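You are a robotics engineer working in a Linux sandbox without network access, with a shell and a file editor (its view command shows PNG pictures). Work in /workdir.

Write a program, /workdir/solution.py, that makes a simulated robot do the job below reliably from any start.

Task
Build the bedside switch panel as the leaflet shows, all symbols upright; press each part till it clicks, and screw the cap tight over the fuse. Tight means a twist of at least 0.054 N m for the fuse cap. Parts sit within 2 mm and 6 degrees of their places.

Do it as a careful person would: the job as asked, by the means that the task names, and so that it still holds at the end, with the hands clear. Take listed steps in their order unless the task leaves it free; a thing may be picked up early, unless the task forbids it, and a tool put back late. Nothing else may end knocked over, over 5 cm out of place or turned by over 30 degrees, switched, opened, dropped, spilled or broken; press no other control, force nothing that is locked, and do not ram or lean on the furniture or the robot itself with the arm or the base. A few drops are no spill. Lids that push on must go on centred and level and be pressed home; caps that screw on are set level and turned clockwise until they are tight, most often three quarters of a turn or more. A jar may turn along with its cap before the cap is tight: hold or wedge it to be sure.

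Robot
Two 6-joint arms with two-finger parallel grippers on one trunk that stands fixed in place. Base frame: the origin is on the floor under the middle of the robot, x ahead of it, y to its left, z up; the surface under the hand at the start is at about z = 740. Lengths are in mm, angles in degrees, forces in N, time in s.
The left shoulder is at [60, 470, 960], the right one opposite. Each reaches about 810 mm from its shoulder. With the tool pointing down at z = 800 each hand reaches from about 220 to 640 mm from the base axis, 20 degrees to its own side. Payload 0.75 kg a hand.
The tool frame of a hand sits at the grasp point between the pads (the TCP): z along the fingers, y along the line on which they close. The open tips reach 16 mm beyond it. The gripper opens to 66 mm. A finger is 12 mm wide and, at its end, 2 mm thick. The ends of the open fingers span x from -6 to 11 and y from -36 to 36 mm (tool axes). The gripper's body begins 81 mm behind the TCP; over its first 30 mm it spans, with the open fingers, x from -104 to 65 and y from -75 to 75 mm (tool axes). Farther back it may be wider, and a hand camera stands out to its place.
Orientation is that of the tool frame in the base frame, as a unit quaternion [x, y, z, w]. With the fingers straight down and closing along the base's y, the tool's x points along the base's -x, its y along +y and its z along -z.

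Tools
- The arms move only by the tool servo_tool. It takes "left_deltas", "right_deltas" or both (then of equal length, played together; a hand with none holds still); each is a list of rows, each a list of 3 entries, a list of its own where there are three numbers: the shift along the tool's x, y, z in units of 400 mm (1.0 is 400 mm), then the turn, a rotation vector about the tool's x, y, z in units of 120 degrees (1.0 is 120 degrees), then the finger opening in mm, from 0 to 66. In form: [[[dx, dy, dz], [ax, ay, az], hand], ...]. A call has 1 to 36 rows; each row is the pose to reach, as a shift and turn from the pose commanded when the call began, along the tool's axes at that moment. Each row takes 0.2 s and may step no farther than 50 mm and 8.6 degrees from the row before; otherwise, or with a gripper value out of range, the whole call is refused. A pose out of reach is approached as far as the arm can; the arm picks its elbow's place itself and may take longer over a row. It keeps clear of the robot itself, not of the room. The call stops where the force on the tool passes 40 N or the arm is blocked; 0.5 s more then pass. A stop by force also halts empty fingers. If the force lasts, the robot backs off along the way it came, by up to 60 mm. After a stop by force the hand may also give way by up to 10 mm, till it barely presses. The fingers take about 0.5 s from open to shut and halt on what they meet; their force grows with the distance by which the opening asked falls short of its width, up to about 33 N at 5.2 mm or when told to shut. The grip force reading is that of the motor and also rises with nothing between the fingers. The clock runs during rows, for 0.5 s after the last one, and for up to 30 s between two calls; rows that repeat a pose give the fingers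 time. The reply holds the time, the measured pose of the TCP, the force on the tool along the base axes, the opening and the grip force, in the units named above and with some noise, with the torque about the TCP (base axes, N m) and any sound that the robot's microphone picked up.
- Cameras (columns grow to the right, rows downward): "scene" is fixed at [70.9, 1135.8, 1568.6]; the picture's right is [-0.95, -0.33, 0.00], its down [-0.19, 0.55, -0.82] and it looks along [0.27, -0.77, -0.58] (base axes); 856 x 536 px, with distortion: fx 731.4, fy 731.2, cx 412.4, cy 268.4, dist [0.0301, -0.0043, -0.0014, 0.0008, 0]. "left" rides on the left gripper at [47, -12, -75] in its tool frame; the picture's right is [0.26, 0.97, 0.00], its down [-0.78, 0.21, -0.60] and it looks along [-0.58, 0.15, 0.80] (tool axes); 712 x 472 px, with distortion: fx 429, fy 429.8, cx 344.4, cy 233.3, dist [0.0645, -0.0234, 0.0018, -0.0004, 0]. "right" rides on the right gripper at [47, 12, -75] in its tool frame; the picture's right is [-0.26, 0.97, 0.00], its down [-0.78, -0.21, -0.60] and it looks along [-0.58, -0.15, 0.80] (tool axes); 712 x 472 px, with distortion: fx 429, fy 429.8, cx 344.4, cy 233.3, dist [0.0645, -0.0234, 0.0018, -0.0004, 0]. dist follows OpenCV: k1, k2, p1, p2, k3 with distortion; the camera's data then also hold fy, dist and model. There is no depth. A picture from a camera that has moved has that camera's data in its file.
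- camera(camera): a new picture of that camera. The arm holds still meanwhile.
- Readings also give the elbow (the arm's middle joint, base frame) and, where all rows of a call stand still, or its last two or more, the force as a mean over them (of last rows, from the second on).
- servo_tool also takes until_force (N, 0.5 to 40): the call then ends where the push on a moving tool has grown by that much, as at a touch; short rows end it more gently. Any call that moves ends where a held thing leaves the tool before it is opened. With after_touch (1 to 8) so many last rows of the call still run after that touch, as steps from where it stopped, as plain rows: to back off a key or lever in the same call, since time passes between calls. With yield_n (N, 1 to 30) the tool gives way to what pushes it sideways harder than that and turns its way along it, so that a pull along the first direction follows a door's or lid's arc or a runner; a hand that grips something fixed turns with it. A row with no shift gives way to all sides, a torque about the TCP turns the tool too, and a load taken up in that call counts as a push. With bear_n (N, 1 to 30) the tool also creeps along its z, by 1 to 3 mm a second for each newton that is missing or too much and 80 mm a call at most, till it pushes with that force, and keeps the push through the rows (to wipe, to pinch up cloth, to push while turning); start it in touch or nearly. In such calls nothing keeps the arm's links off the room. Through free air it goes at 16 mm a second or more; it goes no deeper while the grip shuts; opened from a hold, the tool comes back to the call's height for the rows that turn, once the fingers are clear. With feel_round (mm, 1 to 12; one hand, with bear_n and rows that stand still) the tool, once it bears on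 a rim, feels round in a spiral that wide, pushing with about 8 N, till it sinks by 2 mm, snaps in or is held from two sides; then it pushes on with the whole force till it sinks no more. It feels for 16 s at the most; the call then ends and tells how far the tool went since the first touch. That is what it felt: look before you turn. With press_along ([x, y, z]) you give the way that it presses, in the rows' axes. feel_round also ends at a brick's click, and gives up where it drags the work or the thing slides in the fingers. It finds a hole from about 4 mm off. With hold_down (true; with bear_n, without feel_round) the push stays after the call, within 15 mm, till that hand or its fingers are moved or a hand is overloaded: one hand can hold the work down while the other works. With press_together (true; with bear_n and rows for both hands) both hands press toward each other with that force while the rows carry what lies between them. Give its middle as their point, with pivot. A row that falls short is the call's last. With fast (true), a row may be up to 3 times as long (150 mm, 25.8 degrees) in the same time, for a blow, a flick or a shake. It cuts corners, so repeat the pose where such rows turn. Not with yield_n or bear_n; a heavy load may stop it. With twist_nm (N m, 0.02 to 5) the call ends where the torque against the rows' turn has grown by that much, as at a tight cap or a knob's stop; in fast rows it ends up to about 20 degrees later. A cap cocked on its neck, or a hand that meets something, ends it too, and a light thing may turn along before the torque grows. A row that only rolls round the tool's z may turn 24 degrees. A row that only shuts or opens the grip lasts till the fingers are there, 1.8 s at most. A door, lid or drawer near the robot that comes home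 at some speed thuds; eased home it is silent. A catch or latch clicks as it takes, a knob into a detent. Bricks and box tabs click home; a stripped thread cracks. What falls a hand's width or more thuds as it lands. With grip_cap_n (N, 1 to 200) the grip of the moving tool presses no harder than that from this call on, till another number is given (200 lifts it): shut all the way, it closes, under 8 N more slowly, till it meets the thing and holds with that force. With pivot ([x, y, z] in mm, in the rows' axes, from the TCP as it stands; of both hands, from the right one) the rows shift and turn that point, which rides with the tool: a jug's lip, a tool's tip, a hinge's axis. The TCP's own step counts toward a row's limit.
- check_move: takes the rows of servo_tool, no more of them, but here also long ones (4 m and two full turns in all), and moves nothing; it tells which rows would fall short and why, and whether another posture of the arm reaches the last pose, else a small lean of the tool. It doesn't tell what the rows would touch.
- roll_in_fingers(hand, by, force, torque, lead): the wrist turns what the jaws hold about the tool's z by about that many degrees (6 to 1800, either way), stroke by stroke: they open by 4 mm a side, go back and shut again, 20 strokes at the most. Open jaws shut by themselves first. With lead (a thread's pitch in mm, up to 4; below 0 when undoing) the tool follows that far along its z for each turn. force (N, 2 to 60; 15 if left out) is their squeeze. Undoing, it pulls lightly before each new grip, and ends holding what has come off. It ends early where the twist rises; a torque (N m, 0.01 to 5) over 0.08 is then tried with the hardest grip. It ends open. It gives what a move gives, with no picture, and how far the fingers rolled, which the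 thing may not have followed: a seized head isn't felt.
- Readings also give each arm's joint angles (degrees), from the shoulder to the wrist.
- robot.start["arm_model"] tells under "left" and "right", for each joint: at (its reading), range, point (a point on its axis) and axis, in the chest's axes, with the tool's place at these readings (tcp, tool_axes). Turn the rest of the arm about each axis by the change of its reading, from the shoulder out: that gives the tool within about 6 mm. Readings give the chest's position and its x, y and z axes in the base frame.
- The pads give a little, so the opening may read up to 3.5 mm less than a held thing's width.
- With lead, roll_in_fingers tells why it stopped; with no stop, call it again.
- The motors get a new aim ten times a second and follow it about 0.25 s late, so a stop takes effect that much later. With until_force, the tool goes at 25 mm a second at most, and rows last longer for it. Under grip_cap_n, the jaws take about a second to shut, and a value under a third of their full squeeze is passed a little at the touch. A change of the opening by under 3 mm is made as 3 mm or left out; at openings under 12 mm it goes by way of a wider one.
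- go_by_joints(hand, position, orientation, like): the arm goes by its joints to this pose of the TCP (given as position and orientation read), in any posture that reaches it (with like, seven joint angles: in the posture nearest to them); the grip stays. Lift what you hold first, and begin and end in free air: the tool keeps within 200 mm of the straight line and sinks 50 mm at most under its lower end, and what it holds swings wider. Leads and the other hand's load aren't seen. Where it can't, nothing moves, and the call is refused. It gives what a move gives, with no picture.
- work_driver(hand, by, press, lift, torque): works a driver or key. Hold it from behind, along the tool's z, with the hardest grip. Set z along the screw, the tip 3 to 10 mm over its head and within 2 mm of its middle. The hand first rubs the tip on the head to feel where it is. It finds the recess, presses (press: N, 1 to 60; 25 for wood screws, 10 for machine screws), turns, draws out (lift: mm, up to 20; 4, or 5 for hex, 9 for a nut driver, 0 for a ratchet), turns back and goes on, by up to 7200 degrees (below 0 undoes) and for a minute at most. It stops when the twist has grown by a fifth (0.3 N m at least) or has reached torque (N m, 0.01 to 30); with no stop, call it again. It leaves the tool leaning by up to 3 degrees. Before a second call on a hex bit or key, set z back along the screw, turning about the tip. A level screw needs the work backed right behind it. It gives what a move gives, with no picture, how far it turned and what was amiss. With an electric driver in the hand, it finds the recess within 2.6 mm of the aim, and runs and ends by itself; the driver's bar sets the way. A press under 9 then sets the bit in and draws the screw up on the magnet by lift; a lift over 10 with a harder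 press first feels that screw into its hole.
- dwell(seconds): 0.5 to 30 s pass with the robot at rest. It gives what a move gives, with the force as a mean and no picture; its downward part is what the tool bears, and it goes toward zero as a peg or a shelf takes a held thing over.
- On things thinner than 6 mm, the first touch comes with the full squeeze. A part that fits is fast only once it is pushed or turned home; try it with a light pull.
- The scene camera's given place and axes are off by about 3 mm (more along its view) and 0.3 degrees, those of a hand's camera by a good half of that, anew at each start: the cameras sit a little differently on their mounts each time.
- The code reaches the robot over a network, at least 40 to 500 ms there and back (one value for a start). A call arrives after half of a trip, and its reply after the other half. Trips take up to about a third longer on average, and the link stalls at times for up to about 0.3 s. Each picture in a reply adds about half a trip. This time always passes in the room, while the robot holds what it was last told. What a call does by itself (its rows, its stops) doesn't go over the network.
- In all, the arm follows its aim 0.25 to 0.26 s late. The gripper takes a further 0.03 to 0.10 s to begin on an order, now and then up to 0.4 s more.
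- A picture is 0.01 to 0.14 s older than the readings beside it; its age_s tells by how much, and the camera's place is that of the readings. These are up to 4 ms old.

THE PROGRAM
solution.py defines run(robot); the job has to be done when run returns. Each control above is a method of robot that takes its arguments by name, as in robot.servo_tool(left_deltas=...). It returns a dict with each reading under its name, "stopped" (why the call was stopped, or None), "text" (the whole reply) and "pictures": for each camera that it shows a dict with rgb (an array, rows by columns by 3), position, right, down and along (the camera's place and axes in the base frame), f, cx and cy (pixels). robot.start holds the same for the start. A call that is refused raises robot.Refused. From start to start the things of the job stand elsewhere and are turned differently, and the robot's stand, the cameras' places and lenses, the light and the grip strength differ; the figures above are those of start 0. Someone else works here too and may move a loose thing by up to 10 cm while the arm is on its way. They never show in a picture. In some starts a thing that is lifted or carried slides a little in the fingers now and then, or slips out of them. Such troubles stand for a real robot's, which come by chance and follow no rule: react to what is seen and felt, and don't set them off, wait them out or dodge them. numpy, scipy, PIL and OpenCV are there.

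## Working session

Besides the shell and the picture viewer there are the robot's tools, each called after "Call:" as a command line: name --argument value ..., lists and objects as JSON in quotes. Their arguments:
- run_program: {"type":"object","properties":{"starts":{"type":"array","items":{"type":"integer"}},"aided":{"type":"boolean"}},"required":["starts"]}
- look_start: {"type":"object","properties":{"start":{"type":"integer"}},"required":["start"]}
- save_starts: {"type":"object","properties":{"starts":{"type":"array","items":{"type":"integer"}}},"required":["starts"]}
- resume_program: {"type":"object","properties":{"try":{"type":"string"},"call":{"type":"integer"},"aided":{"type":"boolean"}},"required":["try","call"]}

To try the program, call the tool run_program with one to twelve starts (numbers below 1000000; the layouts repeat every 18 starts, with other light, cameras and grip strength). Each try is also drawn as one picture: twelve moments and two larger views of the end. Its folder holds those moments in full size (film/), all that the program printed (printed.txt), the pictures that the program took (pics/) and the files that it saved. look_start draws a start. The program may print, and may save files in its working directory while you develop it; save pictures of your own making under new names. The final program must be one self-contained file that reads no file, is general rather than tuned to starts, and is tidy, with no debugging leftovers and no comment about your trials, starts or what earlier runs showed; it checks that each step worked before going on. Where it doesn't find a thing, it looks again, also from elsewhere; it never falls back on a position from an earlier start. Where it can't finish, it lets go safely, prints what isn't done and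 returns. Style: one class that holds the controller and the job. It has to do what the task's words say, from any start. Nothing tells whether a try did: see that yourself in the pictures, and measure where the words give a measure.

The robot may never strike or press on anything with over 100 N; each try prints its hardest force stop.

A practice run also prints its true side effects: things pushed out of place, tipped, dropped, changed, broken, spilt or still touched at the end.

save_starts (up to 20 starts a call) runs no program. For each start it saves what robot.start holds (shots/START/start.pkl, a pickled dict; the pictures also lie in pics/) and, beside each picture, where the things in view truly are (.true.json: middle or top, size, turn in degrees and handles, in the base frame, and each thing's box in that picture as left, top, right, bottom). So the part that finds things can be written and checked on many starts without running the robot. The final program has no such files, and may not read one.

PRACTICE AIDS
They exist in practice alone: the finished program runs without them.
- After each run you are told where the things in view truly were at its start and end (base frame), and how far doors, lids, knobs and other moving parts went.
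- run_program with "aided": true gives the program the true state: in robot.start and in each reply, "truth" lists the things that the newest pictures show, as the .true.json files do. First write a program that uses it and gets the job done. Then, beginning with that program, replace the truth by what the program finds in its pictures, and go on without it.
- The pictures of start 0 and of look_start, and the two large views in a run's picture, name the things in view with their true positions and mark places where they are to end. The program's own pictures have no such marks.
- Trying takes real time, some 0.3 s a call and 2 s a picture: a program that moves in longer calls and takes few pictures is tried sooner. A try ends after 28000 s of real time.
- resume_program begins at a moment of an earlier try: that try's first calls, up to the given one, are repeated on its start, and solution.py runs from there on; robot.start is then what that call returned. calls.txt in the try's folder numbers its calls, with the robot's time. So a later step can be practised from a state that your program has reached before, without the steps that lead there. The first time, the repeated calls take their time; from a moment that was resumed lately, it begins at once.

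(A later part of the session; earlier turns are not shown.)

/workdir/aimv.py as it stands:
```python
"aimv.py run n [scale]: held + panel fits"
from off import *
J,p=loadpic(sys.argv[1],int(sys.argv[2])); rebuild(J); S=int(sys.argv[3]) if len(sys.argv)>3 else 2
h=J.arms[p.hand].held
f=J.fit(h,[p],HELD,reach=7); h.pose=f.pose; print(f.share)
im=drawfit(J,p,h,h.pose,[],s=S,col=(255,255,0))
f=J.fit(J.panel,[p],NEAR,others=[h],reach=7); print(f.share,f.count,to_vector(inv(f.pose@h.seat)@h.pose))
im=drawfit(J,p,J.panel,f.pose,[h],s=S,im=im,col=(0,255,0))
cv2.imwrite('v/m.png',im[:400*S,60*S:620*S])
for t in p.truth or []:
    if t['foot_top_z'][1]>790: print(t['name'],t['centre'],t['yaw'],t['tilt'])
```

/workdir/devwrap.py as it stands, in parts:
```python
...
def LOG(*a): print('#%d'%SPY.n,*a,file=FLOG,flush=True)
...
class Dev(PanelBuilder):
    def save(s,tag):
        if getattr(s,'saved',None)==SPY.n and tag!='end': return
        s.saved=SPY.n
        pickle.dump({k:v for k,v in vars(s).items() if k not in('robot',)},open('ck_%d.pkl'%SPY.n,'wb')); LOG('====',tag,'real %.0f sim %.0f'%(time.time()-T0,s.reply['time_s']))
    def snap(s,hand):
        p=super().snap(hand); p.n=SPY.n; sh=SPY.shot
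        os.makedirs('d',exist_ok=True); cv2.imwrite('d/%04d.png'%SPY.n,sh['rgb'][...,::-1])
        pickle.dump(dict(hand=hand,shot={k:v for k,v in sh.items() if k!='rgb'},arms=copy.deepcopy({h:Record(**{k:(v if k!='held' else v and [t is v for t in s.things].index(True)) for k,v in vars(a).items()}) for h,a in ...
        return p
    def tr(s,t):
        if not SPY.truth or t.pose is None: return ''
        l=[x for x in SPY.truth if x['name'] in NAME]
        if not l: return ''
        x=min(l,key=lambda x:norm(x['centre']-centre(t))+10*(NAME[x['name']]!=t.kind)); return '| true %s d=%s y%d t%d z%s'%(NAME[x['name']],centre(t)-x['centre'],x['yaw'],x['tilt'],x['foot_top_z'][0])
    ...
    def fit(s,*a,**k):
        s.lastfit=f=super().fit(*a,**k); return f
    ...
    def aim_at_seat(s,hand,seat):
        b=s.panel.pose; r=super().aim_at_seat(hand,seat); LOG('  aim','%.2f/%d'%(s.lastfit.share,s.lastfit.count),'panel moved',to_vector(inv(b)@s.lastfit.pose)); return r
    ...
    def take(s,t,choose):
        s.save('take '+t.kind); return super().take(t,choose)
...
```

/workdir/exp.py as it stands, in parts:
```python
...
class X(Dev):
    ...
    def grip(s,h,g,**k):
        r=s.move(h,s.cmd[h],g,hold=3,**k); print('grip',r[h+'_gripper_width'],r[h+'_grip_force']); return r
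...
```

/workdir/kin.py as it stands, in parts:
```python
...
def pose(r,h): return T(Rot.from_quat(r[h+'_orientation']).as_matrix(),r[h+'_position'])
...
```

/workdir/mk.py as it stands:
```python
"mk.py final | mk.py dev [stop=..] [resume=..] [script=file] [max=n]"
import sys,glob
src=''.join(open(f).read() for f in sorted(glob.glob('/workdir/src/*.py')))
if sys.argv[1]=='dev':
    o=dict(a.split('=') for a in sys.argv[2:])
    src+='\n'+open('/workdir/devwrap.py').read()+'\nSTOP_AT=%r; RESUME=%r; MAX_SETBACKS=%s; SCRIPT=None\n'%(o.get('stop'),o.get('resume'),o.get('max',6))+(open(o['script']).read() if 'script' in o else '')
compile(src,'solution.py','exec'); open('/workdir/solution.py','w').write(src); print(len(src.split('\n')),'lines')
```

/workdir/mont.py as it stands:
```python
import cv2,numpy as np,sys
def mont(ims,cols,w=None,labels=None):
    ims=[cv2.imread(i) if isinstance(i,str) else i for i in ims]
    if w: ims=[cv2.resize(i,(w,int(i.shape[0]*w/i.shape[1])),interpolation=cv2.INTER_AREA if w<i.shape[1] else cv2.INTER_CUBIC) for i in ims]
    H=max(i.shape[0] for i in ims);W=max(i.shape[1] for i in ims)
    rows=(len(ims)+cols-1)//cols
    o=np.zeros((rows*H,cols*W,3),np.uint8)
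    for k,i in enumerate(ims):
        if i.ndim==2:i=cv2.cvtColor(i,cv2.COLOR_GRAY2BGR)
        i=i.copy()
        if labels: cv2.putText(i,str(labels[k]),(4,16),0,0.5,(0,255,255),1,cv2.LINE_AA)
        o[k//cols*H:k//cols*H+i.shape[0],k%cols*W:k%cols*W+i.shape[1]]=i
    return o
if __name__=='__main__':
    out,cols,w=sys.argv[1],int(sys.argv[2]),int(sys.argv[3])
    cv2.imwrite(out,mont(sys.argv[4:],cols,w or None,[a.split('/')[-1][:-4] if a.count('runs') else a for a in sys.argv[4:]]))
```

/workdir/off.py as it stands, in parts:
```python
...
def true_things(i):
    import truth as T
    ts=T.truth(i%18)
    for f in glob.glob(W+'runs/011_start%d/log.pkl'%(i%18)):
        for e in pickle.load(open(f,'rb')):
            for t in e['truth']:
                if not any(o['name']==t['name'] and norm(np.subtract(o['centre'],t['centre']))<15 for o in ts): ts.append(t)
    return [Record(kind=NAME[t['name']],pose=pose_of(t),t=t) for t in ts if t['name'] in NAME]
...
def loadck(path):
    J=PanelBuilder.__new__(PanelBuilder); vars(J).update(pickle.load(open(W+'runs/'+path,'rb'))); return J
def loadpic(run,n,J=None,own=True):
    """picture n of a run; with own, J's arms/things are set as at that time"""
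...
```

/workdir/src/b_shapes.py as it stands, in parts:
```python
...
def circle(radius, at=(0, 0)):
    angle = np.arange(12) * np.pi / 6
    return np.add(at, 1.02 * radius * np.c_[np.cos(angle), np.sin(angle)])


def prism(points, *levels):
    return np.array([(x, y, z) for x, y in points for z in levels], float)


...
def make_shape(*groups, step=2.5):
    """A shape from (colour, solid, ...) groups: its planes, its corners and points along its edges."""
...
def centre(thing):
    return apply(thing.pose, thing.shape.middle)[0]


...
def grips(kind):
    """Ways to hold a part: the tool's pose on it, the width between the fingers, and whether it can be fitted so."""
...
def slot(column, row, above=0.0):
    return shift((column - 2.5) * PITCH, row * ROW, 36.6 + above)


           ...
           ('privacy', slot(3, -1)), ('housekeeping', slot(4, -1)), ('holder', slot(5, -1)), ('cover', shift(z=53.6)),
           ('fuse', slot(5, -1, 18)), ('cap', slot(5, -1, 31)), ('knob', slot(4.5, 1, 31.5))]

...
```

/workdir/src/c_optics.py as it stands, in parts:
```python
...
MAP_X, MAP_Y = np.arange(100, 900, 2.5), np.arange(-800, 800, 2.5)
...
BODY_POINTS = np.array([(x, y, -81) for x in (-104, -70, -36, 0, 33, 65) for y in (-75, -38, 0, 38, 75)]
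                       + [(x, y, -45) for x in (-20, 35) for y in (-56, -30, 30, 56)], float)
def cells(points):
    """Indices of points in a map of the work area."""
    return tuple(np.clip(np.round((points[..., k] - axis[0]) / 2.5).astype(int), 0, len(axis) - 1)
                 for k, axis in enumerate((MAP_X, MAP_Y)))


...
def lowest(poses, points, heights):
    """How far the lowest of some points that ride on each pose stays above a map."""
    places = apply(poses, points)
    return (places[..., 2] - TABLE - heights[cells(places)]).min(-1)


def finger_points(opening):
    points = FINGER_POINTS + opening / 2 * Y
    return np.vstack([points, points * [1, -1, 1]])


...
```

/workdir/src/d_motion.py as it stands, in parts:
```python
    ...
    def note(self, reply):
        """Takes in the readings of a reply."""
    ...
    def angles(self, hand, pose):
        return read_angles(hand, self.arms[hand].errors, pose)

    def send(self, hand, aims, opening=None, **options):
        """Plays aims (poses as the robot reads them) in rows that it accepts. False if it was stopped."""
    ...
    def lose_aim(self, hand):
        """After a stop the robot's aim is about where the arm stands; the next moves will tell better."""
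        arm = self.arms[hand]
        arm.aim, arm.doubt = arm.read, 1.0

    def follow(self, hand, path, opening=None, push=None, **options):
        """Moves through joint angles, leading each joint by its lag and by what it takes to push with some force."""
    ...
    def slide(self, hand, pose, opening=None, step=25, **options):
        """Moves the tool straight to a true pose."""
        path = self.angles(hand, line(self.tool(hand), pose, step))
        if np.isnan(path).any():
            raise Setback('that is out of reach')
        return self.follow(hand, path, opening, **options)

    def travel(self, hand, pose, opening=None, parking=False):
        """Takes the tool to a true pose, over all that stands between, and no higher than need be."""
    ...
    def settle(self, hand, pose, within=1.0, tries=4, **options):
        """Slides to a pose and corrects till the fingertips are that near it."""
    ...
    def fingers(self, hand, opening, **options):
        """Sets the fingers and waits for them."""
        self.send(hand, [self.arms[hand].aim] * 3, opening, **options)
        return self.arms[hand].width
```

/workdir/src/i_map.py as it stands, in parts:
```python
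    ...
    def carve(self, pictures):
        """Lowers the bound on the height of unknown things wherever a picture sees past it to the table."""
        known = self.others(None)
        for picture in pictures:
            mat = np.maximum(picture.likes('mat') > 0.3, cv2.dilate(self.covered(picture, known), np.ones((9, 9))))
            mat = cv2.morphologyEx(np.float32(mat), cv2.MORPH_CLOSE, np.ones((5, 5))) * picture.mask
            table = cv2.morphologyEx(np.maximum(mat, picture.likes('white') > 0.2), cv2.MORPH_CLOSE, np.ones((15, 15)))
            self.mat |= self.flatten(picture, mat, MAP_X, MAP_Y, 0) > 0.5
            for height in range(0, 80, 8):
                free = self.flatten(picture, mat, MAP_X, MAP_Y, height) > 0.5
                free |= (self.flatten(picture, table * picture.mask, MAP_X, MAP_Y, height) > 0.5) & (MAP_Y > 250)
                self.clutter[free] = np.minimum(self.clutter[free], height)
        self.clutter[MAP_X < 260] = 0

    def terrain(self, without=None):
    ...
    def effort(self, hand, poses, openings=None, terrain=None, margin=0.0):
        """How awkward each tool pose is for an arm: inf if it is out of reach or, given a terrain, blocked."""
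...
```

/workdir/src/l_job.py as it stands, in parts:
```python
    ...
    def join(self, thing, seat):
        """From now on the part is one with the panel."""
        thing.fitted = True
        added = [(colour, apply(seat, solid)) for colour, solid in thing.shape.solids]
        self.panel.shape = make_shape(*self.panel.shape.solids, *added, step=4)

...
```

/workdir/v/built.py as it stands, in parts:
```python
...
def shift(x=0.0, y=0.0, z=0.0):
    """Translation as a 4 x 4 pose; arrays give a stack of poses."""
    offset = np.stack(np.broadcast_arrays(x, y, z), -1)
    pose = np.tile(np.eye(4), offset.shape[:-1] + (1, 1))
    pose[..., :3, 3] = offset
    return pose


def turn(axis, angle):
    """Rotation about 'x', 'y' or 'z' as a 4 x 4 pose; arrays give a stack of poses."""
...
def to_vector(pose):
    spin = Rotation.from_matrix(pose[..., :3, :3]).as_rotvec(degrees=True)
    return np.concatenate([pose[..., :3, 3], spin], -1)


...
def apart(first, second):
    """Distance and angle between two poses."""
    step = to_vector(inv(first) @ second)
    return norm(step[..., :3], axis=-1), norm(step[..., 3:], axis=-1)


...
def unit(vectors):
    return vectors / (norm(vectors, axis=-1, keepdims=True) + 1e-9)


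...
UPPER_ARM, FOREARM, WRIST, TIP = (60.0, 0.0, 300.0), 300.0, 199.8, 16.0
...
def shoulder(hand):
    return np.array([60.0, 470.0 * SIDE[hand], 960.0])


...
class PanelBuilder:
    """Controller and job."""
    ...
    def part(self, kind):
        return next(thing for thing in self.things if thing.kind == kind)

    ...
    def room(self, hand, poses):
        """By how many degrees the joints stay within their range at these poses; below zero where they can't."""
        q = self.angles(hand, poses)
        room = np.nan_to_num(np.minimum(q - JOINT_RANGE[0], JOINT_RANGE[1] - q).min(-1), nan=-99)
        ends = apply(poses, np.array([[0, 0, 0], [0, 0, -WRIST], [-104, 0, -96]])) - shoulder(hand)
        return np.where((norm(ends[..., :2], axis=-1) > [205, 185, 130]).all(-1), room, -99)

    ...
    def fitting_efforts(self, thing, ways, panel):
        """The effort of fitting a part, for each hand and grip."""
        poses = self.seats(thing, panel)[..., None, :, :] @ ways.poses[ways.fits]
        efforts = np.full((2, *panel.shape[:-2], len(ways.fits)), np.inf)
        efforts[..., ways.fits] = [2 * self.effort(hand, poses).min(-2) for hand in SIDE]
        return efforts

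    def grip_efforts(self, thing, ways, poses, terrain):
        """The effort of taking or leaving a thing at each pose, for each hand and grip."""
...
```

```bash
cd /workdir; cat > t.py <<'EOF'
from off import *
J=loadck('032_start0/ck_919.pkl'); t=J.part('cap'); print(t.pose,t.checked,t.known)
ways,terrain=grips('cap'),J.terrain(t)
tk=J.grip_efforts(t,ways,t.pose[None],terrain)[:,0]; h=J.fitting_efforts(t,ways,J.panel.pose)
print(tk.min(1),h.min(1),ways.fits.sum())
c=cells(centre(t)); print(terrain.heights[c[0]-8:c[0]+9:2,c[1]-8:c[1]+9:2])
print(J.part('knob').pose)
EOF
python3 t.py
```

```text
[[   0.99    0.1    -0.    296.39]
 [  -0.1     0.99    0.   -131.81]
 [   0.     -0.      1.    740.  ]
 [   0.      0.      0.      1.  ]] False False
[inf inf] [1.09 0.18] 12
[[ 0.  0.  0. 24. 24. 16. 16. 16. 16.]
 [ 0.  0.  0.  0.  0.  0.  0.  0.  0.]
 [ 0.  0.  0.  0.  0.  0.  0.  0.  0.]
 [ 0.  0.  0.  0.  0.  0.  0.  0.  0.]
 [ 0.  0.  0.  0.  0.  0.  0.  0.  0.]
 [ 0.  0.  0.  0.  0.  0.  0.  0.  0.]
 [ 0.  0.  0.  0.  0.  0.  0.  0.  0.]
 [ 0.  0.  0.  0.  0.  0.  0.  0.  0.]
 [ 0.  0.  0.  0.  0.  0.  0.  0.  0.]]
[[   0.98    0.21   -0.    481.73]
 [  -0.21    0.98    0.   -316.01]
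 [   0.     -0.      1.    740.  ]
 [   0.      0.      0.      1.  ]]
```

```bash
cd /workdir; cat >> off.py <<'EOF'
def mapim(J,without=None):
    T=J.terrain(without); h=T.heights; im=cv2.applyColorMap(np.uint8(np.clip(h*3,0,255)),cv2.COLORMAP_JET); im[h==0]=(60,60,60); im[(h==0)&J.mat]=(60,110,60)
    im=im[:270,60:-60][::-1,::-1]; return cv2.resize(im,None,fx=2,fy=2,interpolation=cv2.INTER_NEAREST)
EOF
cat >> t.py <<'EOF'
cv2.imwrite('v/m.png',mapim(J))
tools=t.pose@ways.poses[ways.fits]
print(J.room('right',tools),lowest(tools,BODY_POINTS[:-8],terrain.wide),lowest(tools,BODY_POINTS[-8:],terrain.wide),lowest(tools,finger_points(33),terrain.heights))
EOF
python3 t.py | tail -3
```

```text
 [   0.     -0.      1.    740.  ]
 [   0.      0.      0.      1.  ]]
[29.28 20.72 -9.28 19.28 29.28 29.28 29.28 29.28 29.28 29.28 29.28 29.28] [24. 24. 24. 24. 24. 24. 24. 24. 24. 24. 24. 24.] [-12. -12. -12. -12. -12. -12. -12. -12. -12. -12. -12. -12.] [  7. -51. -63. -63. -73. -63. -35. -51. -63. -63. -73. -51.]
```

View /workdir/v/m.png

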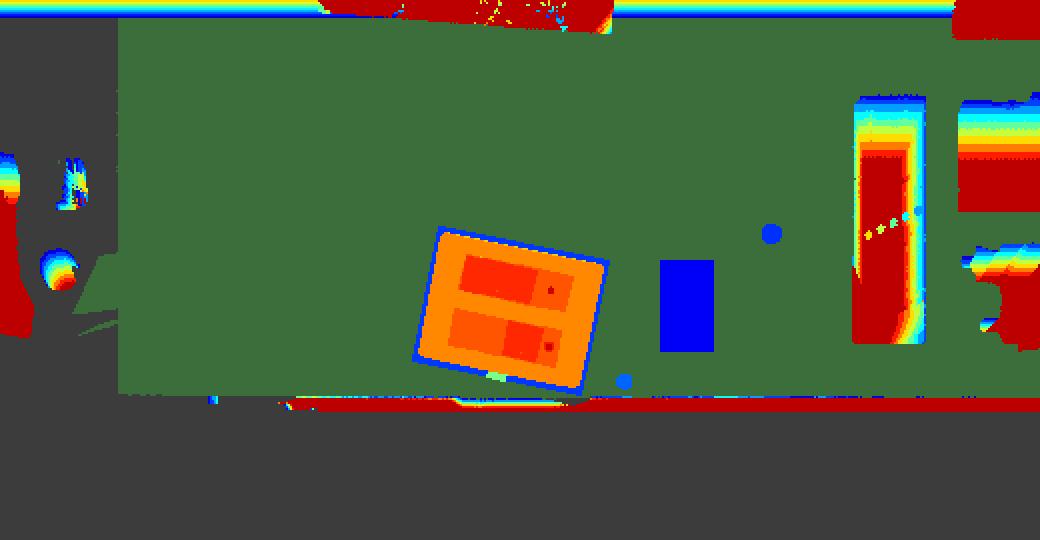

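```bash
cd /workdir; python3 - <<'EOF'
s=open('src/i_map.py').read()
s=s.replace("        self.clutter[MAP_X < 260] = 0\n","        self.clutter[:(self.mat.mean(1) > 0.3).argmax() + 4] = 0  # the table ends where the mat does\n")
open('src/i_map.py','w').write(s)
s=open('src/b_shapes.py').read()
s=s.replace("slot(5, -1, 18)","slot(5, -1, 22)")
open('src/b_shapes.py','w').write(s)
EOF
cat > s1.py <<'EOF'
def SCRIPT(J):
    J.carve([])
    t=J.part('cap')
    plan=J.take(t,lambda:J.plan(t)); hand=plan.hand; arm=J.arms[hand]
    LOG('grip',to_vector(arm.grip),arm.grip@[0,0,TIP,1])
    seats = J.seats(t, np.eye(4)); poses = J.panel.pose @ seats @ arm.grip
    seat = seats[np.nanargmin(J.effort(hand, poses) + abs(J.angles(hand, poses) - arm.q).sum(-1) / 1000)]
    J.travel(hand,shift(z=24)@J.panel.pose@seat@arm.grip)
    tool=J.aim_at_seat(hand,seat); LOG('seen',to_vector(inv(J.lastfit.pose@seat)@t.pose),arm.q)
EOF
python3 mk.py dev resume=032_start0/ck_919.pkl script=s1.py
```

```text
1578 lines
```

Call:
resume_program --try "032_start0" --call 919 --aided true

```text
start 0: the program ran to its end; ended at 1761 s after 9 calls; force stops 0; side effects: sp cap is still touched; picture: runs/033_start0/film.png
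truly, at the start (base frame, mm): switch panel base middle [566.0, 102.0, 766.0], turned -100.0 degrees; fuse middle [440.0, -208.0, 756.0], turned -90.0 degrees; grid frame middle [620.0, 347.0, 745.0], turned 82.0 degrees; light switch middle [448.0, 296.0, 751.0], turned 116.0 degrees; light switch middle [478.0, -90.0, 751.0], turned -23.0 degrees; lamp switch middle [363.0, 426.0, 751.0], turned -50.0 degrees; cooling switch middle [443.0, 369.0, 751.0], turned -157.0 degrees; fan regulator middle [380.0, -105.0, 761.0], turned -169.0 degrees; socket module middle [401.0, 129.0, 755.0], turned -27.0 degrees; charger module middle [412.0, -307.0, 751.0], turned 31.0 degrees; privacy switch middle [437.0, 455.0, 751.0], turned 90.0 degrees; housekeeping switch middle [373.0, 18.0, 751.0], turned 93.0 degrees; fuse holder middle [321.0, 174.0, 751.0], turned -169.0 degrees; fuse cap middle [300.0, -131.0, 749.0], turned -77.0 degrees; cover plate middle [613.0, -189.0, 745.0], turned 89.0 degrees; regulator knob middle [486.0, -315.0, 747.0], turned 172.0 degrees
truly, at the end (base frame, mm): switch panel base middle [390.0, 11.0, 766.0], turned -102.0 degrees; fuse middle [344.0, -36.0, 811.0], turned -49.0 degrees; grid frame middle [390.0, 11.0, 793.0], turned -102.0 degrees; light switch middle [431.0, 37.0, 795.0], turned -101.0 degrees; light switch middle [435.0, 59.0, 795.0], turned -102.0 degrees; lamp switch middle [426.0, 15.0, 795.0], turned -101.0 degrees; cooling switch middle [422.0, -7.0, 795.0], turned -101.0 degrees; fan regulator middle [415.0, -40.0, 798.0], turned -101.0 degrees; socket module middle [364.0, 62.0, 793.0], turned -102.0 degrees; charger module middle [358.0, 29.0, 793.0], turned -102.0 degrees; privacy switch middle [353.0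, 7.0, 795.0], turned -101.0 degrees; housekeeping switch middle [349.0, -15.0, 795.0], turned -102.0 degrees; fuse holder middle [344.0, -37.0, 795.0], turned -102.0 degrees; fuse cap middle [344.0, -37.0, 842.0], turned -73.0 degrees; cover plate middle [390.0, 11.0, 799.0], turned 79.0 degrees; fuse block middle [397.0, -208.0, 745.0], turned -90.0 degrees
```

```bash
cd /workdir; cat runs/033_start0/log.txt | cut -c1-200; ls runs/033_start0/d/*.png
```

```text
#919   plan cap right lean 0 q [56.0 32.0 105.0 -1.0 41.0 -29.0] -> None 0.0s
#921   find cap True [296.1 -131.9 -0.0] y-1.1 t0.0
#921   observe cap True 0.69/31 [296.1 -131.9 -0.0] y-1.1 t0.0 known moved 0.3 4.9 | true cap d=[-3.9 -0.9 0.5] y-77 t0 z740.0
#921   plan cap right lean 0 q [56.0 32.0 105.0 -1.0 41.0 -5.0] -> None 0.0s
#926 grip [1.0 0.6 23.4 -46.6 173.6 0.3] [1.1 0.7 7.4 1.0]
#928   hold cap w 16.2 0.62/17 [0.0 0.0 0.0 -0.0 0.0 -0.0] | true cap d=[-4.7 -0.9 -0.1] y-73 t0 z832.0
#928   aim 0.82/402 panel moved [-0.3 0.6 0.4 0.3 0.1 -0.1]
#928 seen [-1.0 -0.1 24.7 0.1 0.3 0.1] [57.6 38.6 71.2 -0.8 68.5 -6.8]
#928 ==== end real 10 sim 1760
runs/033_start0/d/0921.png
runs/033_start0/d/0928.png
```

```bash
cd /workdir; python3 aimv.py 033_start0 928 3 >/dev/null; python3 -c "
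import cv2
a=cv2.imread('v/m.png')[0:800,450:1250]; b=cv2.imread('runs/033_start0/d/0921.png')[30:230,250:450]
cv2.imwrite('v/m.png',cv2.hconcat([cv2.resize(b,(800,800),interpolation=cv2.INTER_CUBIC)[:,150:650],a]))"
```

```text
(no output)
```

View /workdir/v/m.png

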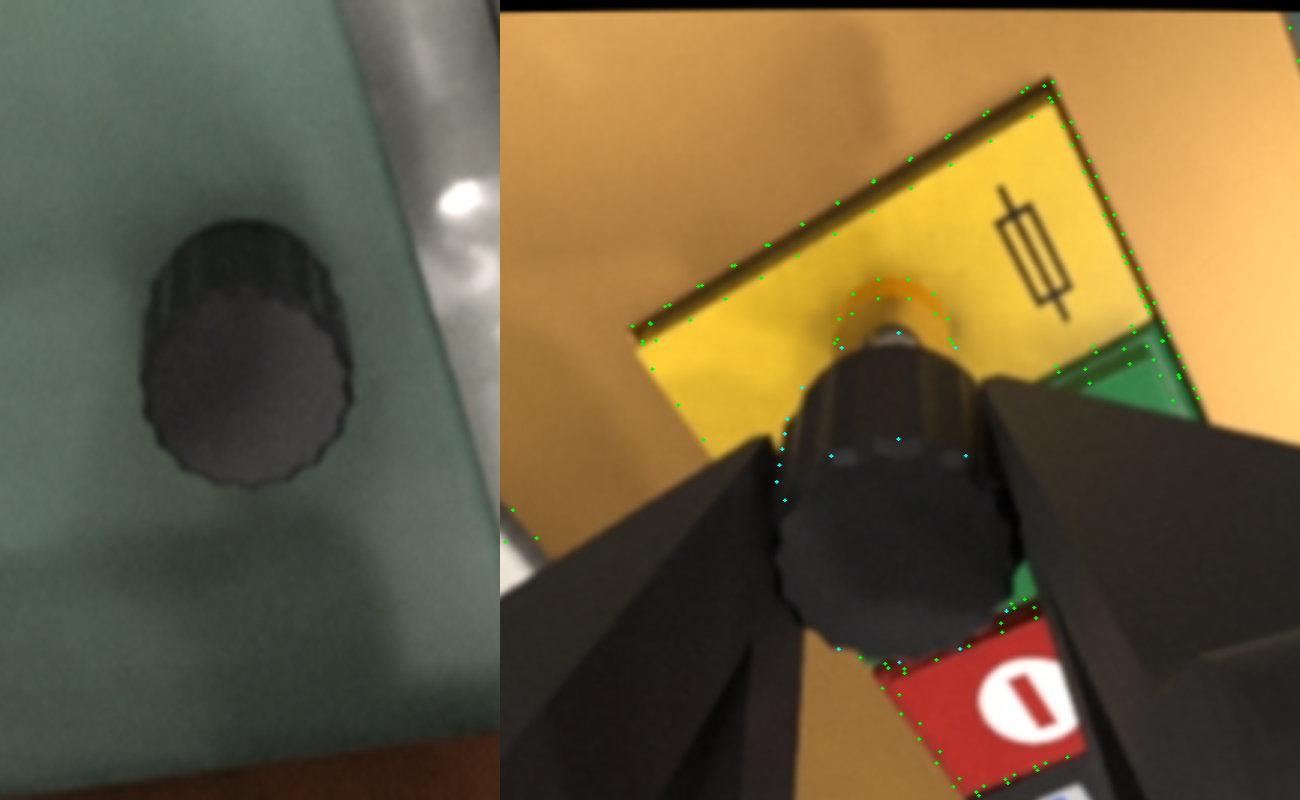

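```bash
cd /workdir; python3 - <<'EOF'
from off import *
for t in true_things(0):
    if t.kind in ('cap','knob','fuse','holder','regulator'): print(t.t)
J,p=loadpic('033_start0',921); t=J.part('cap')
for r,h in product((8,8.3,8.6,9),(18,18.5,19,19.5)):
    t.shape=make_shape(('black',prism(circle(r),0,h)),step=1.2); f=J.fit(t,[p],reach=4); print(r,h,round(f.share,2),f.count,end=' | ')
EOF
cat > s1.py <<'EOF'
def SCRIPT(J):
    hand='right'; arm=J.arms[hand]; t=arm.held
    J.heard.clear()
    seats = J.seats(t, np.eye(4)); poses = J.panel.pose @ seats @ arm.grip
    seat = seats[np.argmin(apart(poses,J.tool(hand))[1])]
    inward=unit((shoulder(hand)-J.tool(hand)[:3,3])*[1,1,0]); R=np.c_[-inward,np.cross(Z,-inward),Z]
    def rel(): return R.T@((J.tool(hand)-tool)@[0,0,TIP,1])[:3]
    S=lambda *a,**k: PanelBuilder.slide(J,hand,*a,**k)
    tool=J.aim_at_seat(hand,seat)
    J.settle(hand,shift(z=19)@tool,.7,3,step=4)
    J.settle(hand,shift(z=9)@tool,.7,3,step=2)
    for h in (5,2,0,-2,-4):
        S(shift(z=h)@tool,step=1.5,push=0); LOG(h,rel(),arm.force)
    J.snap(hand); LOG(J.tr(t)); J.save('cap on')
    r=J.robot.roll_in_fingers(hand=hand,by=720,force=15,torque=0.07,lead=1.0); LOG(r['text']); J.note(r); J.lose_aim(hand); LOG(rel())
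    J.snap(hand); LOG(J.tr(t))
EOF
python3 mk.py dev resume=033_start0/ck_928.pkl script=s1.py
```

```text
{'name': 'fuse', 'centre': [440.0, -208.0, 756.0], 'size': [5.0, 5.0, 25.0], 'yaw': -90.0, 'tilt': 0, 'foot_top_z': [744.0, 769.0]}
{'name': 'fan regulator', 'centre': [380.0, -105.0, 761.0], 'size': [45.0, 45.0, 42.0], 'yaw': -169.0, 'tilt': 0, 'foot_top_z': [740.0, 782.0]}
{'name': 'fuse holder', 'centre': [321.0, 174.0, 751.0], 'size': [22.0, 45.0, 36.0], 'yaw': -169.0, 'tilt': 86, 'foot_top_z': [739.0, 763.0]}
{'name': 'fuse cap', 'centre': [300.0, -131.0, 749.0], 'size': [18.0, 18.0, 19.0], 'yaw': -77.0, 'tilt': 0, 'foot_top_z': [740.0, 759.0]}
{'name': 'regulator knob', 'centre': [486.0, -315.0, 747.0], 'size': [24.0, 24.0, 15.0], 'yaw': 172.0, 'tilt': 0, 'foot_top_z': [740.0, 755.0]}
8 18 0.48 83 | 8 18.5 0.5 83 | 8 19 0.51 83 | 8 19.5 0.54 85 | 8.3 18 0.63 83 | 8.3 18.5 0.65 83 | 8.3 19 0.63 83 | 8.3 19.5 0.64 85 | 8.6 18 0.64 83 | 8.6 18.5 0.64 83 | 8.6 19 0.61 83 | 8.6 19.5 0.67 85 | 9 18 0.76 82 | 9 18.5 0.7 82 | 9 19 0.65 82 | 9 19.5 0.65 84 | 1585 lines
```

Call:
resume_program --try "033_start0" --call 928 --aided true

```text
start 0: the program ran to its end; ended at 1855 s after 12 calls; force stops 0; side effects: none; picture: runs/034_start0/film.png
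truly, at the start (base frame, mm): switch panel base middle [566.0, 102.0, 766.0], turned -100.0 degrees; fuse middle [440.0, -208.0, 756.0], turned -90.0 degrees; grid frame middle [620.0, 347.0, 745.0], turned 82.0 degrees; light switch middle [448.0, 296.0, 751.0], turned 116.0 degrees; light switch middle [478.0, -90.0, 751.0], turned -23.0 degrees; lamp switch middle [363.0, 426.0, 751.0], turned -50.0 degrees; cooling switch middle [443.0, 369.0, 751.0], turned -157.0 degrees; fan regulator middle [380.0, -105.0, 761.0], turned -169.0 degrees; socket module middle [401.0, 129.0, 755.0], turned -27.0 degrees; charger module middle [412.0, -307.0, 751.0], turned 31.0 degrees; privacy switch middle [437.0, 455.0, 751.0], turned 90.0 degrees; housekeeping switch middle [373.0, 18.0, 751.0], turned 93.0 degrees; fuse holder middle [321.0, 174.0, 751.0], turned -169.0 degrees; fuse cap middle [300.0, -131.0, 749.0], turned -77.0 degrees; cover plate middle [613.0, -189.0, 745.0], turned 89.0 degrees; regulator knob middle [486.0, -315.0, 747.0], turned 172.0 degrees
truly, at the end (base frame, mm): switch panel base middle [392.0, 13.0, 766.0], turned -101.0 degrees; light switch middle [433.0, 39.0, 795.0], turned -101.0 degrees; light switch middle [437.0, 61.0, 795.0], turned -102.0 degrees; lamp switch middle [428.0, 17.0, 795.0], turned -101.0 degrees; cooling switch middle [424.0, -5.0, 795.0], turned -101.0 degrees; fan regulator middle [417.0, -38.0, 798.0], turned -101.0 degrees; socket module middle [366.0, 64.0, 793.0], turned -102.0 degrees; charger module middle [359.0, 31.0, 793.0], turned -102.0 degrees; privacy switch middle [355.0, 9.0, 795.0], turned -101.0 degrees; housekeeping switch middle [350.0, -13.0, 795.0], turned -102.0 degrees; fuse holder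 middle [346.0, -35.0, 795.0], turned -101.0 degrees; fuse cap middle [346.0, -35.0, 821.0], turned 97.0 degrees; cover plate middle [392.0, 13.0, 799.0], turned 79.0 degrees; fuse block middle [397.0, -208.0, 745.0], turned -90.0 degrees; pickle pot middle [424.0, 567.0, 759.0], turned -90.0 degrees; breakfast box left front ear middle [362.0, 708.0, 741.0], turned to -0.0 degrees (shut 90.0, open 0.0)
truly, parts that move: breakfast box left front ear turns from 90 (shut) to 0 (open) degrees: -0 at the start, -0 to -0 on the way, -0 at the end
```

```bash
cd /workdir; cat runs/034_start0/log.txt | grep -v "^left\|^chest" | cut -c1-300; ls runs/034_start0/d/*.png
```

```text
#929   hold cap w 16.2 0.20/22 [0.0 0.0 0.0 -0.0 0.0 -0.0] | true cap d=[-4.7 -0.9 2.9] y-72 t0 z830.0
#929   aim 0.85/401 panel moved [0.1 -0.2 0.4 0.3 0.1 0.0]
#930     slide push 0.0 miss [0.9 0.7 0.9] F [1.0 0.8 2.5] w 16.2
#931     slide push 0.0 miss [0.5 0.0 0.4] F [-1.5 -2.8 0.4] w 16.2
#932     slide push 0.0 miss [0.1 0.2 -0.5] F [1.2 -0.2 3.2] w 16.3
#933 5 [0.0 -0.1 7.2] [-5.1 -9.5 6.0]
#934 2 [0.1 -0.2 7.1] [-2.3 -4.2 12.2]
#935 0 [0.1 -0.2 7.0] [-1.1 -1.2 16.0]
#936 -2 [0.1 -0.2 6.9] [-7.0 -11.7 15.2]
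#937 -4 [0.3 -0.3 6.8] [-5.3 -7.9 19.6]
#938 | true cap d=[-4.7 -1.9 19.9] y-72 t0 z812.0
#938 ==== cap on real 23 sim 1777
#939    STOPPED the twist at the wrist rose to the torque asked for
#939 time_s: 1854.2
right_position: [344.1, -26.2, 838.3]
right_orientation: [-0.691, 0.723, -0.004, 0.01]
right_contact_force: [1.0, 2.1, -0.3]
right_mean force: [1.44, 2.28, 0.5]
right_wrist_torque: [-0.09, 0.01, 0.01]
right_gripper_width: 65.4
right_grip_force: 0.0
right_joint angles: [57.7, 41.5, 0.0, 69.6, -0.9, 68.0, -29.4]
right_elbow: [189.7, -264.2, 1144.8]
fingers rolled: 188.0
strokes: 5
stopped: the twist at the wrist rose to the torque asked for
#939 [3.8 0.9 7.5]
#940 | true cap d=[-6.7 -2.9 20.9] y97 t0 z811.0
#940 ==== end real 79 sim 1854
runs/034_start0/d/0929.png
runs/034_start0/d/0938.png
runs/034_start0/d/0940.png
```

```bash
cd /workdir; cat > s1.py <<'EOF'
def SCRIPT(J):
    hand='right'; arm=J.arms[hand]; t=arm.held
    J.heard.clear()
    tool=J.tool(hand)
    def tq(): return (J.tool(hand)[:3,2]@J.reply[hand+'_wrist_torque'])
    def cap():
        J.snap(hand); x=[x for x in SPY.truth if x['name']=='fuse cap'][0]; b=[x for x in SPY.truth if x['name']=='fuse holder']
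        return x['yaw'],x['centre'],x['foot_top_z'],x['tilt'],b and b[0]['yaw']
    J.slide(hand,tool,push=-4*Z)
    for lap in range(3):
        for k in range(1,6):
            J.slide(hand,tool@turn('z',30*k-(120 if lap else 0)+(20*k if lap else 0)),push=-4*Z)
            LOG('q6 %.0f'%arm.q[5],'tq %.3f'%tq(),'F',arm.force,'w',arm.width,cap())
        J.fingers(hand,26); held=arm.held; arm.held=None
        J.slide(hand,tool@turn('z',-120)); LOG('free back tq %.3f'%tq())
        J.slide(hand,tool@turn('z',-110)); LOG('free fwd tq %.3f'%tq())
        J.settle(hand,tool@turn('z',-120),.7,3); J.fingers(hand,0); arm.held=held
EOF
python3 mk.py dev resume=034_start0/ck_938.pkl script=s1.py
```

```text
1586 lines
```

Call:
resume_program --try "034_start0" --call 938 --aided true

```text
start 0: the program ran to its end; ended at 1829 s after 32 calls; force stops 0; side effects: none; picture: runs/035_start0/film.png
truly, at the start (base frame, mm): switch panel base middle [566.0, 102.0, 766.0], turned -100.0 degrees; fuse middle [440.0, -208.0, 756.0], turned -90.0 degrees; grid frame middle [620.0, 347.0, 745.0], turned 82.0 degrees; light switch middle [448.0, 296.0, 751.0], turned 116.0 degrees; light switch middle [478.0, -90.0, 751.0], turned -23.0 degrees; lamp switch middle [363.0, 426.0, 751.0], turned -50.0 degrees; cooling switch middle [443.0, 369.0, 751.0], turned -157.0 degrees; fan regulator middle [380.0, -105.0, 761.0], turned -169.0 degrees; socket module middle [401.0, 129.0, 755.0], turned -27.0 degrees; charger module middle [412.0, -307.0, 751.0], turned 31.0 degrees; privacy switch middle [437.0, 455.0, 751.0], turned 90.0 degrees; housekeeping switch middle [373.0, 18.0, 751.0], turned 93.0 degrees; fuse holder middle [321.0, 174.0, 751.0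], turned -169.0 degrees; fuse cap middle [300.0, -131.0, 749.0], turned -77.0 degrees; cover plate middle [613.0, -189.0, 745.0], turned 89.0 degrees; regulator knob middle [486.0, -315.0, 747.0], turned 172.0 degrees
truly, at the end (base frame, mm): switch panel base middle [394.0, 10.0, 766.0], turned -100.0 degrees; grid frame middle [394.0, 10.0, 793.0], turned -100.0 degrees; light switch middle [435.0, 37.0, 795.0], turned -100.0 degrees; light switch middle [438.0, 60.0, 795.0], turned -100.0 degrees; lamp switch middle [431.0, 15.0, 795.0], turned -99.0 degrees; cooling switch middle [427.0, -7.0, 795.0], turned -99.0 degrees; fan regulator middle [421.0, -40.0, 798.0], turned -100.0 degrees; socket module middle [368.0, 61.0, 793.0], turned -100.0 degrees; charger module middle [362.0, 27.0, 793.0], turned -100.0 degrees; privacy switch middle [358.0, 5.0, 795.0], turned -99.0 degrees; housekeeping switch middle [354.0, -17.0, 795.0], turned -100.0 degrees; fuse holder middle [350.0, -39.0, 795.0], turned -100.0 degrees; fuse cap middle [350.0, -39.0, 821.0], turned -172.0 degrees; cover plate middle [394.0, 10.0, 799.0], turned 80.0 degrees; fuse block middle [397.0, -208.0, 745.0], turned -90.0 degrees; pickle pot middle [424.0, 567.0, 759.0], turned -90.0 degrees
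truly, parts that move: breakfast box left front ear turns from 90 (shut) to 0 (open) degrees: -0 at the start, -0 to -0 on the way, -0 at the end
CRASH
```

```bash
cd /workdir; cat runs/035_start0/log.txt | cut -c1-200
```

```text
#941 q6 23 tq 0.031 F [-5.8 -9.8 5.1] w 16.2 (-102.0, [344.0, -36.0, 822.0], [812.0, 831.0], 1, -102.0)
#943 q6 53 tq -0.061 F [5.1 5.6 0.5] w 16.2 (-132.0, [344.0, -36.0, 821.0], [812.0, 831.0], 0, -102.0)
#945 q6 83 tq -0.040 F [0.9 -1.9 1.2] w 16.2 (-161.0, [344.0, -36.0, 821.0], [812.0, 831.0], 0, -102.0)
#947 q6 113 tq -0.030 F [-2.0 -5.2 1.4] w 16.2 (169.0, [344.0, -36.0, 821.0], [812.0, 831.0], 0, -102.0)
#949 q6 143 tq 0.030 F [-4.8 -7.1 -0.8] w 16.2 (139.0, [345.0, -35.0, 821.0], [811.0, 831.0], 0, -102.0)
#951     right hand out of reach, approached as far as the arm can: row 6 (row 6: joint 6 at its end (1 is at
#951 free back tq -0.072
#952     right hand out of reach, approached as far as the arm can: row 1 (row 1: joint 6 at its end (1 is at
#952 free fwd tq -0.030
#953     right hand out of reach, approached as far as the arm can: row 1 (row 1: joint 6 at its end (1 is at
#955     right hand out of reach, approached as far as the arm can: row 1 (row 1: joint 6 at its end (1 is at
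#956 q6 175 tq -0.071 F [1.6 4.1 -2.2] w 16.2 (136.0, [345.0, -35.0, 821.0], [811.0, 831.0], 0, -102.0)
#957     right hand out of reach, approached as far as the arm can: row 1 (row 1: joint 6 at its end (1 is at
#958 q6 175 tq -0.002 F [2.6 4.6 0.0] w 16.2 (135.0, [346.0, -36.0, 821.0], [811.0, 831.0], 1, -101.0)
#960 q6 24 tq 0.042 F [7.6 9.5 -4.4] w 16.2 (-72.0, [352.0, -38.0, 822.0], [812.0, 831.0], 0, -100.0)
#962 q6 73 tq -0.021 F [-1.2 -2.3 -6.1] w 16.2 (-122.0, [350.0, -38.0, 823.0], [813.0, 832.0], 1, -100.0)
#964 q6 123 tq -0.072 F [-4.9 -9.2 -7.5] w 16.2 (-172.0, [351.0, -39.0, 823.0], [813.0, 832.0], 0, -100.0)
#966     right hand out of reach, approached as far as the arm can: row 8 (row 8: joint 6 at its end (1 is at
#966 free back tq -0.033
#967     right hand out of reach, approached as far as the arm can: row 1 (row 1: joint 6 at its end (1 is at
#967 free fwd tq -0.021
#968     right hand out of reach, approached as far as the arm can: row 1 (row 1: joint 6 at its end (1 is at
#970     right hand out of reach, approached as far as the arm can: row 1 (row 1: joint 6 at its end (1 is at
#970 CRASH Traceback (most recent call last):
  File "solution.py", line 1562, in run
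    if SCRIPT: SCRIPT(J)
               ~~~~~~^^^
  File "solution.py", line 1580, in SCRIPT
    J.slide(hand,tool@turn('z',30*k-(120 if lap else 0)+(20*k if lap else 0)),push=-4*Z)
    ~~~~~~~^^^^^^^^^^^^^^^^^^^^^^^^^^^^^^^^^^^^^^^^^^^^^^^^^^^^^^^^^^^^^^^^^^^^^^^^^^^^^
  File "solution.py", line 1542, in slide
    r=super().slide(hand,pose,*a,**k); arm=s.arms[hand]
  File "solution.py", line 627, in slide
    return self.follow(hand, path, opening, **options)
           ~~~~~~~~~~~^^^^^^^^^^^^^^^^^^^^^^^^^^^^^^^^
  File "solution.py", line 605, in follow
    if not self.send(hand, aims, opening, **options):
           ~~~~~~~~~^^^^^^^^^^^^^^^^^^^^^^^^^^^^^^^^
  File "solution.py", line 586, in send
    raise Setback('it slipped out of the fingers')
<run_path>.Setback: it slipped out of the fingers

#970 ==== end real 62 sim 1829
```

```bash
cd /workdir; cat > s1.py <<'EOF'
def SCRIPT(J):
    hand='right'; arm=J.arms[hand]; t=arm.held
    J.heard.clear()
    tool=J.tool(hand)
    def tq():
        v=[]
        for i in range(3): J.send(hand,[arm.aim]); v.append(J.tool(hand)[:3,2]@J.reply[hand+'_wrist_torque'])
        return ' '.join('%.2f'%x for x in v)
    def cap():
        J.snap(hand); x=[x for x in SPY.truth if x['name']=='fuse cap'][0]; b=[x for x in SPY.truth if x['name']=='fuse holder']
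        return x['yaw'],x['centre'],x['foot_top_z'],x['tilt'],b and b[0]['yaw']
    def roll(a,b,**k): return J.follow(hand,J.angles(hand,tool@turn('z',np.linspace(a,b,int(abs(b-a)/8)+2))),**k)
    a=0; total=0
    for lap in range(3):
        while a<150:
            roll(a,a+50,push=-3*Z); a+=50; total+=50
            LOG(total,'q6 %.0f'%arm.q[5],'tq',tq(),'F',arm.force,'w',arm.width,cap())
        if J.heard: break
        held=arm.held; arm.held=None; J.fingers(hand,26)
        roll(a,-110); roll(-110,-100); a=-100; LOG('free fwd tq',tq())
        J.settle(hand,tool@turn('z',a),.7,3); J.fingers(hand,0); arm.held=held
EOF
python3 mk.py dev resume=034_start0/ck_938.pkl script=s1.py
```

```text
1590 lines
```

Call:
resume_program --try "034_start0" --call 938 --aided true

```text
start 0: the program ran to its end; ended at 1933 s after 95 calls; force stops 0; side effects: sp cap is still touched; picture: runs/036_start0/film.png
truly, at the start (base frame, mm): switch panel base middle [566.0, 102.0, 766.0], turned -100.0 degrees; fuse middle [440.0, -208.0, 756.0], turned -90.0 degrees; grid frame middle [620.0, 347.0, 745.0], turned 82.0 degrees; light switch middle [448.0, 296.0, 751.0], turned 116.0 degrees; light switch middle [478.0, -90.0, 751.0], turned -23.0 degrees; lamp switch middle [363.0, 426.0, 751.0], turned -50.0 degrees; cooling switch middle [443.0, 369.0, 751.0], turned -157.0 degrees; fan regulator middle [380.0, -105.0, 761.0], turned -169.0 degrees; socket module middle [401.0, 129.0, 755.0], turned -27.0 degrees; charger module middle [412.0, -307.0, 751.0], turned 31.0 degrees; privacy switch middle [437.0, 455.0, 751.0], turned 90.0 degrees; housekeeping switch middle [373.0, 18.0, 751.0], turned 93.0 degrees; fuse holder middle [321.0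, 174.0, 751.0], turned -169.0 degrees; fuse cap middle [300.0, -131.0, 749.0], turned -77.0 degrees; cover plate middle [613.0, -189.0, 745.0], turned 89.0 degrees; regulator knob middle [486.0, -315.0, 747.0], turned 172.0 degrees
truly, at the end (base frame, mm): switch panel base middle [390.0, 13.0, 766.0], turned -102.0 degrees; grid frame middle [390.0, 13.0, 793.0], turned -102.0 degrees; light switch middle [432.0, 39.0, 795.0], turned -102.0 degrees; light switch middle [436.0, 61.0, 795.0], turned -102.0 degrees; lamp switch middle [427.0, 17.0, 795.0], turned -101.0 degrees; cooling switch middle [422.0, -5.0, 795.0], turned -101.0 degrees; fan regulator middle [415.0, -38.0, 798.0], turned -102.0 degrees; socket module middle [365.0, 65.0, 793.0], turned -102.0 degrees; charger module middle [358.0, 32.0, 793.0], turned -102.0 degrees; privacy switch middle [354.0, 10.0, 795.0], turned -101.0 degrees; housekeeping switch middle [349.0, -12.0, 795.0], turned -102.0 degrees; fuse holder middle [345.0, -35.0, 795.0], turned -102.0 degrees; fuse cap middle [345.0, -34.0, 819.0], turned 6.0 degrees; cover plate middle [390.0, 13.0, 799.0], turned 78.0 degrees; fuse block middle [397.0, -208.0, 745.0], turned -90.0 degrees; pickle pot middle [424.0, 567.0, 759.0], turned -90.0 degrees
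truly, parts that move: breakfast box left front ear turns from 90 (shut) to 0 (open) degrees: -0 at the start, -0 to -0 on the way, -0 at the end
```

```bash
cd /workdir; cat runs/036_start0/log.txt | cut -c1-200
```

```text
#943 50 q6 43 tq -0.01 -0.01 0.01 F [-1.2 -1.8 1.1] w 16.2 (-122.0, [344.0, -36.0, 821.0], [812.0, 831.0], 0, -102.0)
#948 100 q6 93 tq -0.02 -0.03 -0.01 F [-2.3 -5.0 2.4] w 16.2 (-171.0, [344.0, -36.0, 821.0], [812.0, 831.0], 0, -102.0)
#953 150 q6 143 tq -0.03 -0.04 -0.00 F [0.3 0.6 0.1] w 16.2 (138.0, [344.0, -35.0, 821.0], [811.0, 831.0], 0, -102.0)
#959 free fwd tq -0.04 -0.04 -0.05
#968 200 q6 -57 tq -0.04 -0.03 -0.02 F [0.7 1.1 1.5] w 16.3 (92.0, [344.0, -35.0, 821.0], [811.0, 830.0], 1, -102.0)
#973 250 q6 -6 tq -0.01 0.00 -0.01 F [-5.3 -7.8 5.8] w 16.3 (42.0, [344.0, -35.0, 821.0], [811.0, 830.0], 0, -102.0)
#978 300 q6 43 tq -0.01 -0.05 -0.01 F [2.6 5.6 -0.5] w 16.3 (-8.0, [344.0, -36.0, 820.0], [811.0, 830.0], 0, -102.0)
#983 350 q6 93 tq -0.03 -0.04 -0.04 F [-4.4 -6.6 8.5] w 16.3 (-56.0, [344.0, -36.0, 820.0], [811.0, 830.0], 0, -102.0)
#988 400 q6 143 tq -0.02 -0.03 -0.03 F [0.0 1.9 -0.1] w 16.3 (-105.0, [345.0, -34.0, 820.0], [810.0, 830.0], 0, -102.0)
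#994 free fwd tq 0.01 0.04 0.02
#1003 450 q6 -57 tq -0.04 -0.02 -0.00 F [4.0 6.1 -0.5] w 16.5 (-155.0, [345.0, -35.0, 820.0], [810.0, 829.0], 1, -102.0)
#1008 500 q6 -7 tq -0.00 -0.01 -0.02 F [-4.3 -7.0 8.4] w 16.5 (155.0, [345.0, -34.0, 820.0], [810.0, 829.0], 0, -102.0)
#1013 550 q6 43 tq -0.00 0.02 -0.03 F [2.5 4.2 -0.6] w 16.5 (105.0, [345.0, -35.0, 819.0], [810.0, 829.0], 1, -102.0)
#1018 600 q6 93 tq 0.01 0.01 -0.03 F [-0.6 0.1 1.3] w 16.5 (55.0, [345.0, -35.0, 819.0], [810.0, 829.0], 1, -102.0)
#1023 650 q6 143 tq -0.01 0.03 0.02 F [-1.3 -2.1 2.7] w 16.5 (6.0, [345.0, -35.0, 819.0], [809.0, 829.0], 1, -102.0)
#1029 free fwd tq -0.04 -0.00 -0.01
#1033 ==== end real 184 sim 1933
```

```bash
cd /workdir; cat > s1.py <<'EOF'
def SCRIPT(J):
    hand='right'; arm=J.arms[hand]; t=arm.held
    J.heard.clear()
    tool=J.tool(hand)@turn('z',100)
    def tq():
        v=[]
        for i in range(2): J.send(hand,[arm.aim]); v.append(J.tool(hand)[:3,2]@J.reply[hand+'_wrist_torque'])
        return ' '.join('%.2f'%x for x in v)
    def cap():
        J.snap(hand); x=[x for x in SPY.truth if x['name']=='fuse cap'][0]; b=[x for x in SPY.truth if x['name']=='fuse holder']
        return x['yaw'],x['centre'],x['foot_top_z'],x['tilt'],b and b[0]['yaw']
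    def roll(a,b,**k): return J.follow(hand,J.angles(hand,tool@turn('z',np.linspace(a,b,int(abs(b-a)/8)+2))),**k)
    a=-100; total=650
    for lap in range(3):
        while a<150:
            J.save('turn %d'%total); roll(a,a+50,push=-3*Z); a+=50; total+=50
            LOG(total,'q6 %.0f'%arm.q[5],'tq',tq(),'F',arm.force,'w',arm.width,cap())
            if J.heard: return
        held=arm.held; arm.held=None; J.fingers(hand,26)
        roll(a,-110); roll(-110,-100); a=-100
        J.settle(hand,tool@turn('z',a),.7,3); J.fingers(hand,0); arm.held=held
EOF
python3 mk.py dev resume=036_start0/ck_1033.pkl script=s1.py
```

```text
1590 lines
```

Call:
resume_program --try "036_start0" --call 1033 --aided true

```text
start 0: the program ran to its end; ended at 1987 s after 31 calls; force stops 0; side effects: sp cap is still touched; picture: runs/037_start0/film.png
truly, at the start (base frame, mm): switch panel base middle [566.0, 102.0, 766.0], turned -100.0 degrees; fuse middle [440.0, -208.0, 756.0], turned -90.0 degrees; grid frame middle [620.0, 347.0, 745.0], turned 82.0 degrees; light switch middle [448.0, 296.0, 751.0], turned 116.0 degrees; light switch middle [478.0, -90.0, 751.0], turned -23.0 degrees; lamp switch middle [363.0, 426.0, 751.0], turned -50.0 degrees; cooling switch middle [443.0, 369.0, 751.0], turned -157.0 degrees; fan regulator middle [380.0, -105.0, 761.0], turned -169.0 degrees; socket module middle [401.0, 129.0, 755.0], turned -27.0 degrees; charger module middle [412.0, -307.0, 751.0], turned 31.0 degrees; privacy switch middle [437.0, 455.0, 751.0], turned 90.0 degrees; housekeeping switch middle [373.0, 18.0, 751.0], turned 93.0 degrees; fuse holder middle [321.0, 174.0, 751.0], turned -169.0 degrees; fuse cap middle [300.0,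 -131.0, 749.0], turned -77.0 degrees; cover plate middle [613.0, -189.0, 745.0], turned 89.0 degrees; regulator knob middle [486.0, -315.0, 747.0], turned 172.0 degrees
truly, at the end (base frame, mm): switch panel base middle [392.0, 20.0, 766.0], turned -103.0 degrees; light switch middle [434.0, 45.0, 795.0], turned -103.0 degrees; light switch middle [439.0, 67.0, 795.0], turned -103.0 degrees; lamp switch middle [429.0, 23.0, 795.0], turned -103.0 degrees; cooling switch middle [424.0, 1.0, 795.0], turned -103.0 degrees; fan regulator middle [416.0, -32.0, 798.0], turned -103.0 degrees; socket module middle [368.0, 72.0, 793.0], turned -103.0 degrees; charger module middle [361.0, 39.0, 793.0], turned -103.0 degrees; privacy switch middle [356.0, 17.0, 795.0], turned -103.0 degrees; housekeeping switch middle [350.0, -5.0, 795.0], turned -104.0 degrees; fuse holder middle [345.0, -27.0, 795.0], turned -103.0 degrees; fuse cap middle [345.0, -27.0, 818.0], turned 110.0 degrees; cover plate middle [392.0, 20.0, 799.0], turned 77.0 degrees; fuse block middle [397.0, -208.0, 745.0], turned -90.0 degrees; pickle pot middle [424.0, 567.0, 759.0], turned -90.0 degrees; breakfast box left front ear middle [362.0, 708.0, 741.0], turned to -0.0 degrees (shut 90.0, open 0.0)
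truly, parts that move: breakfast box left front ear turns from 90 (shut) to 0 (open) degrees: -0 at the start, -0 to -0 on the way, -0 at the end
CRASH
```

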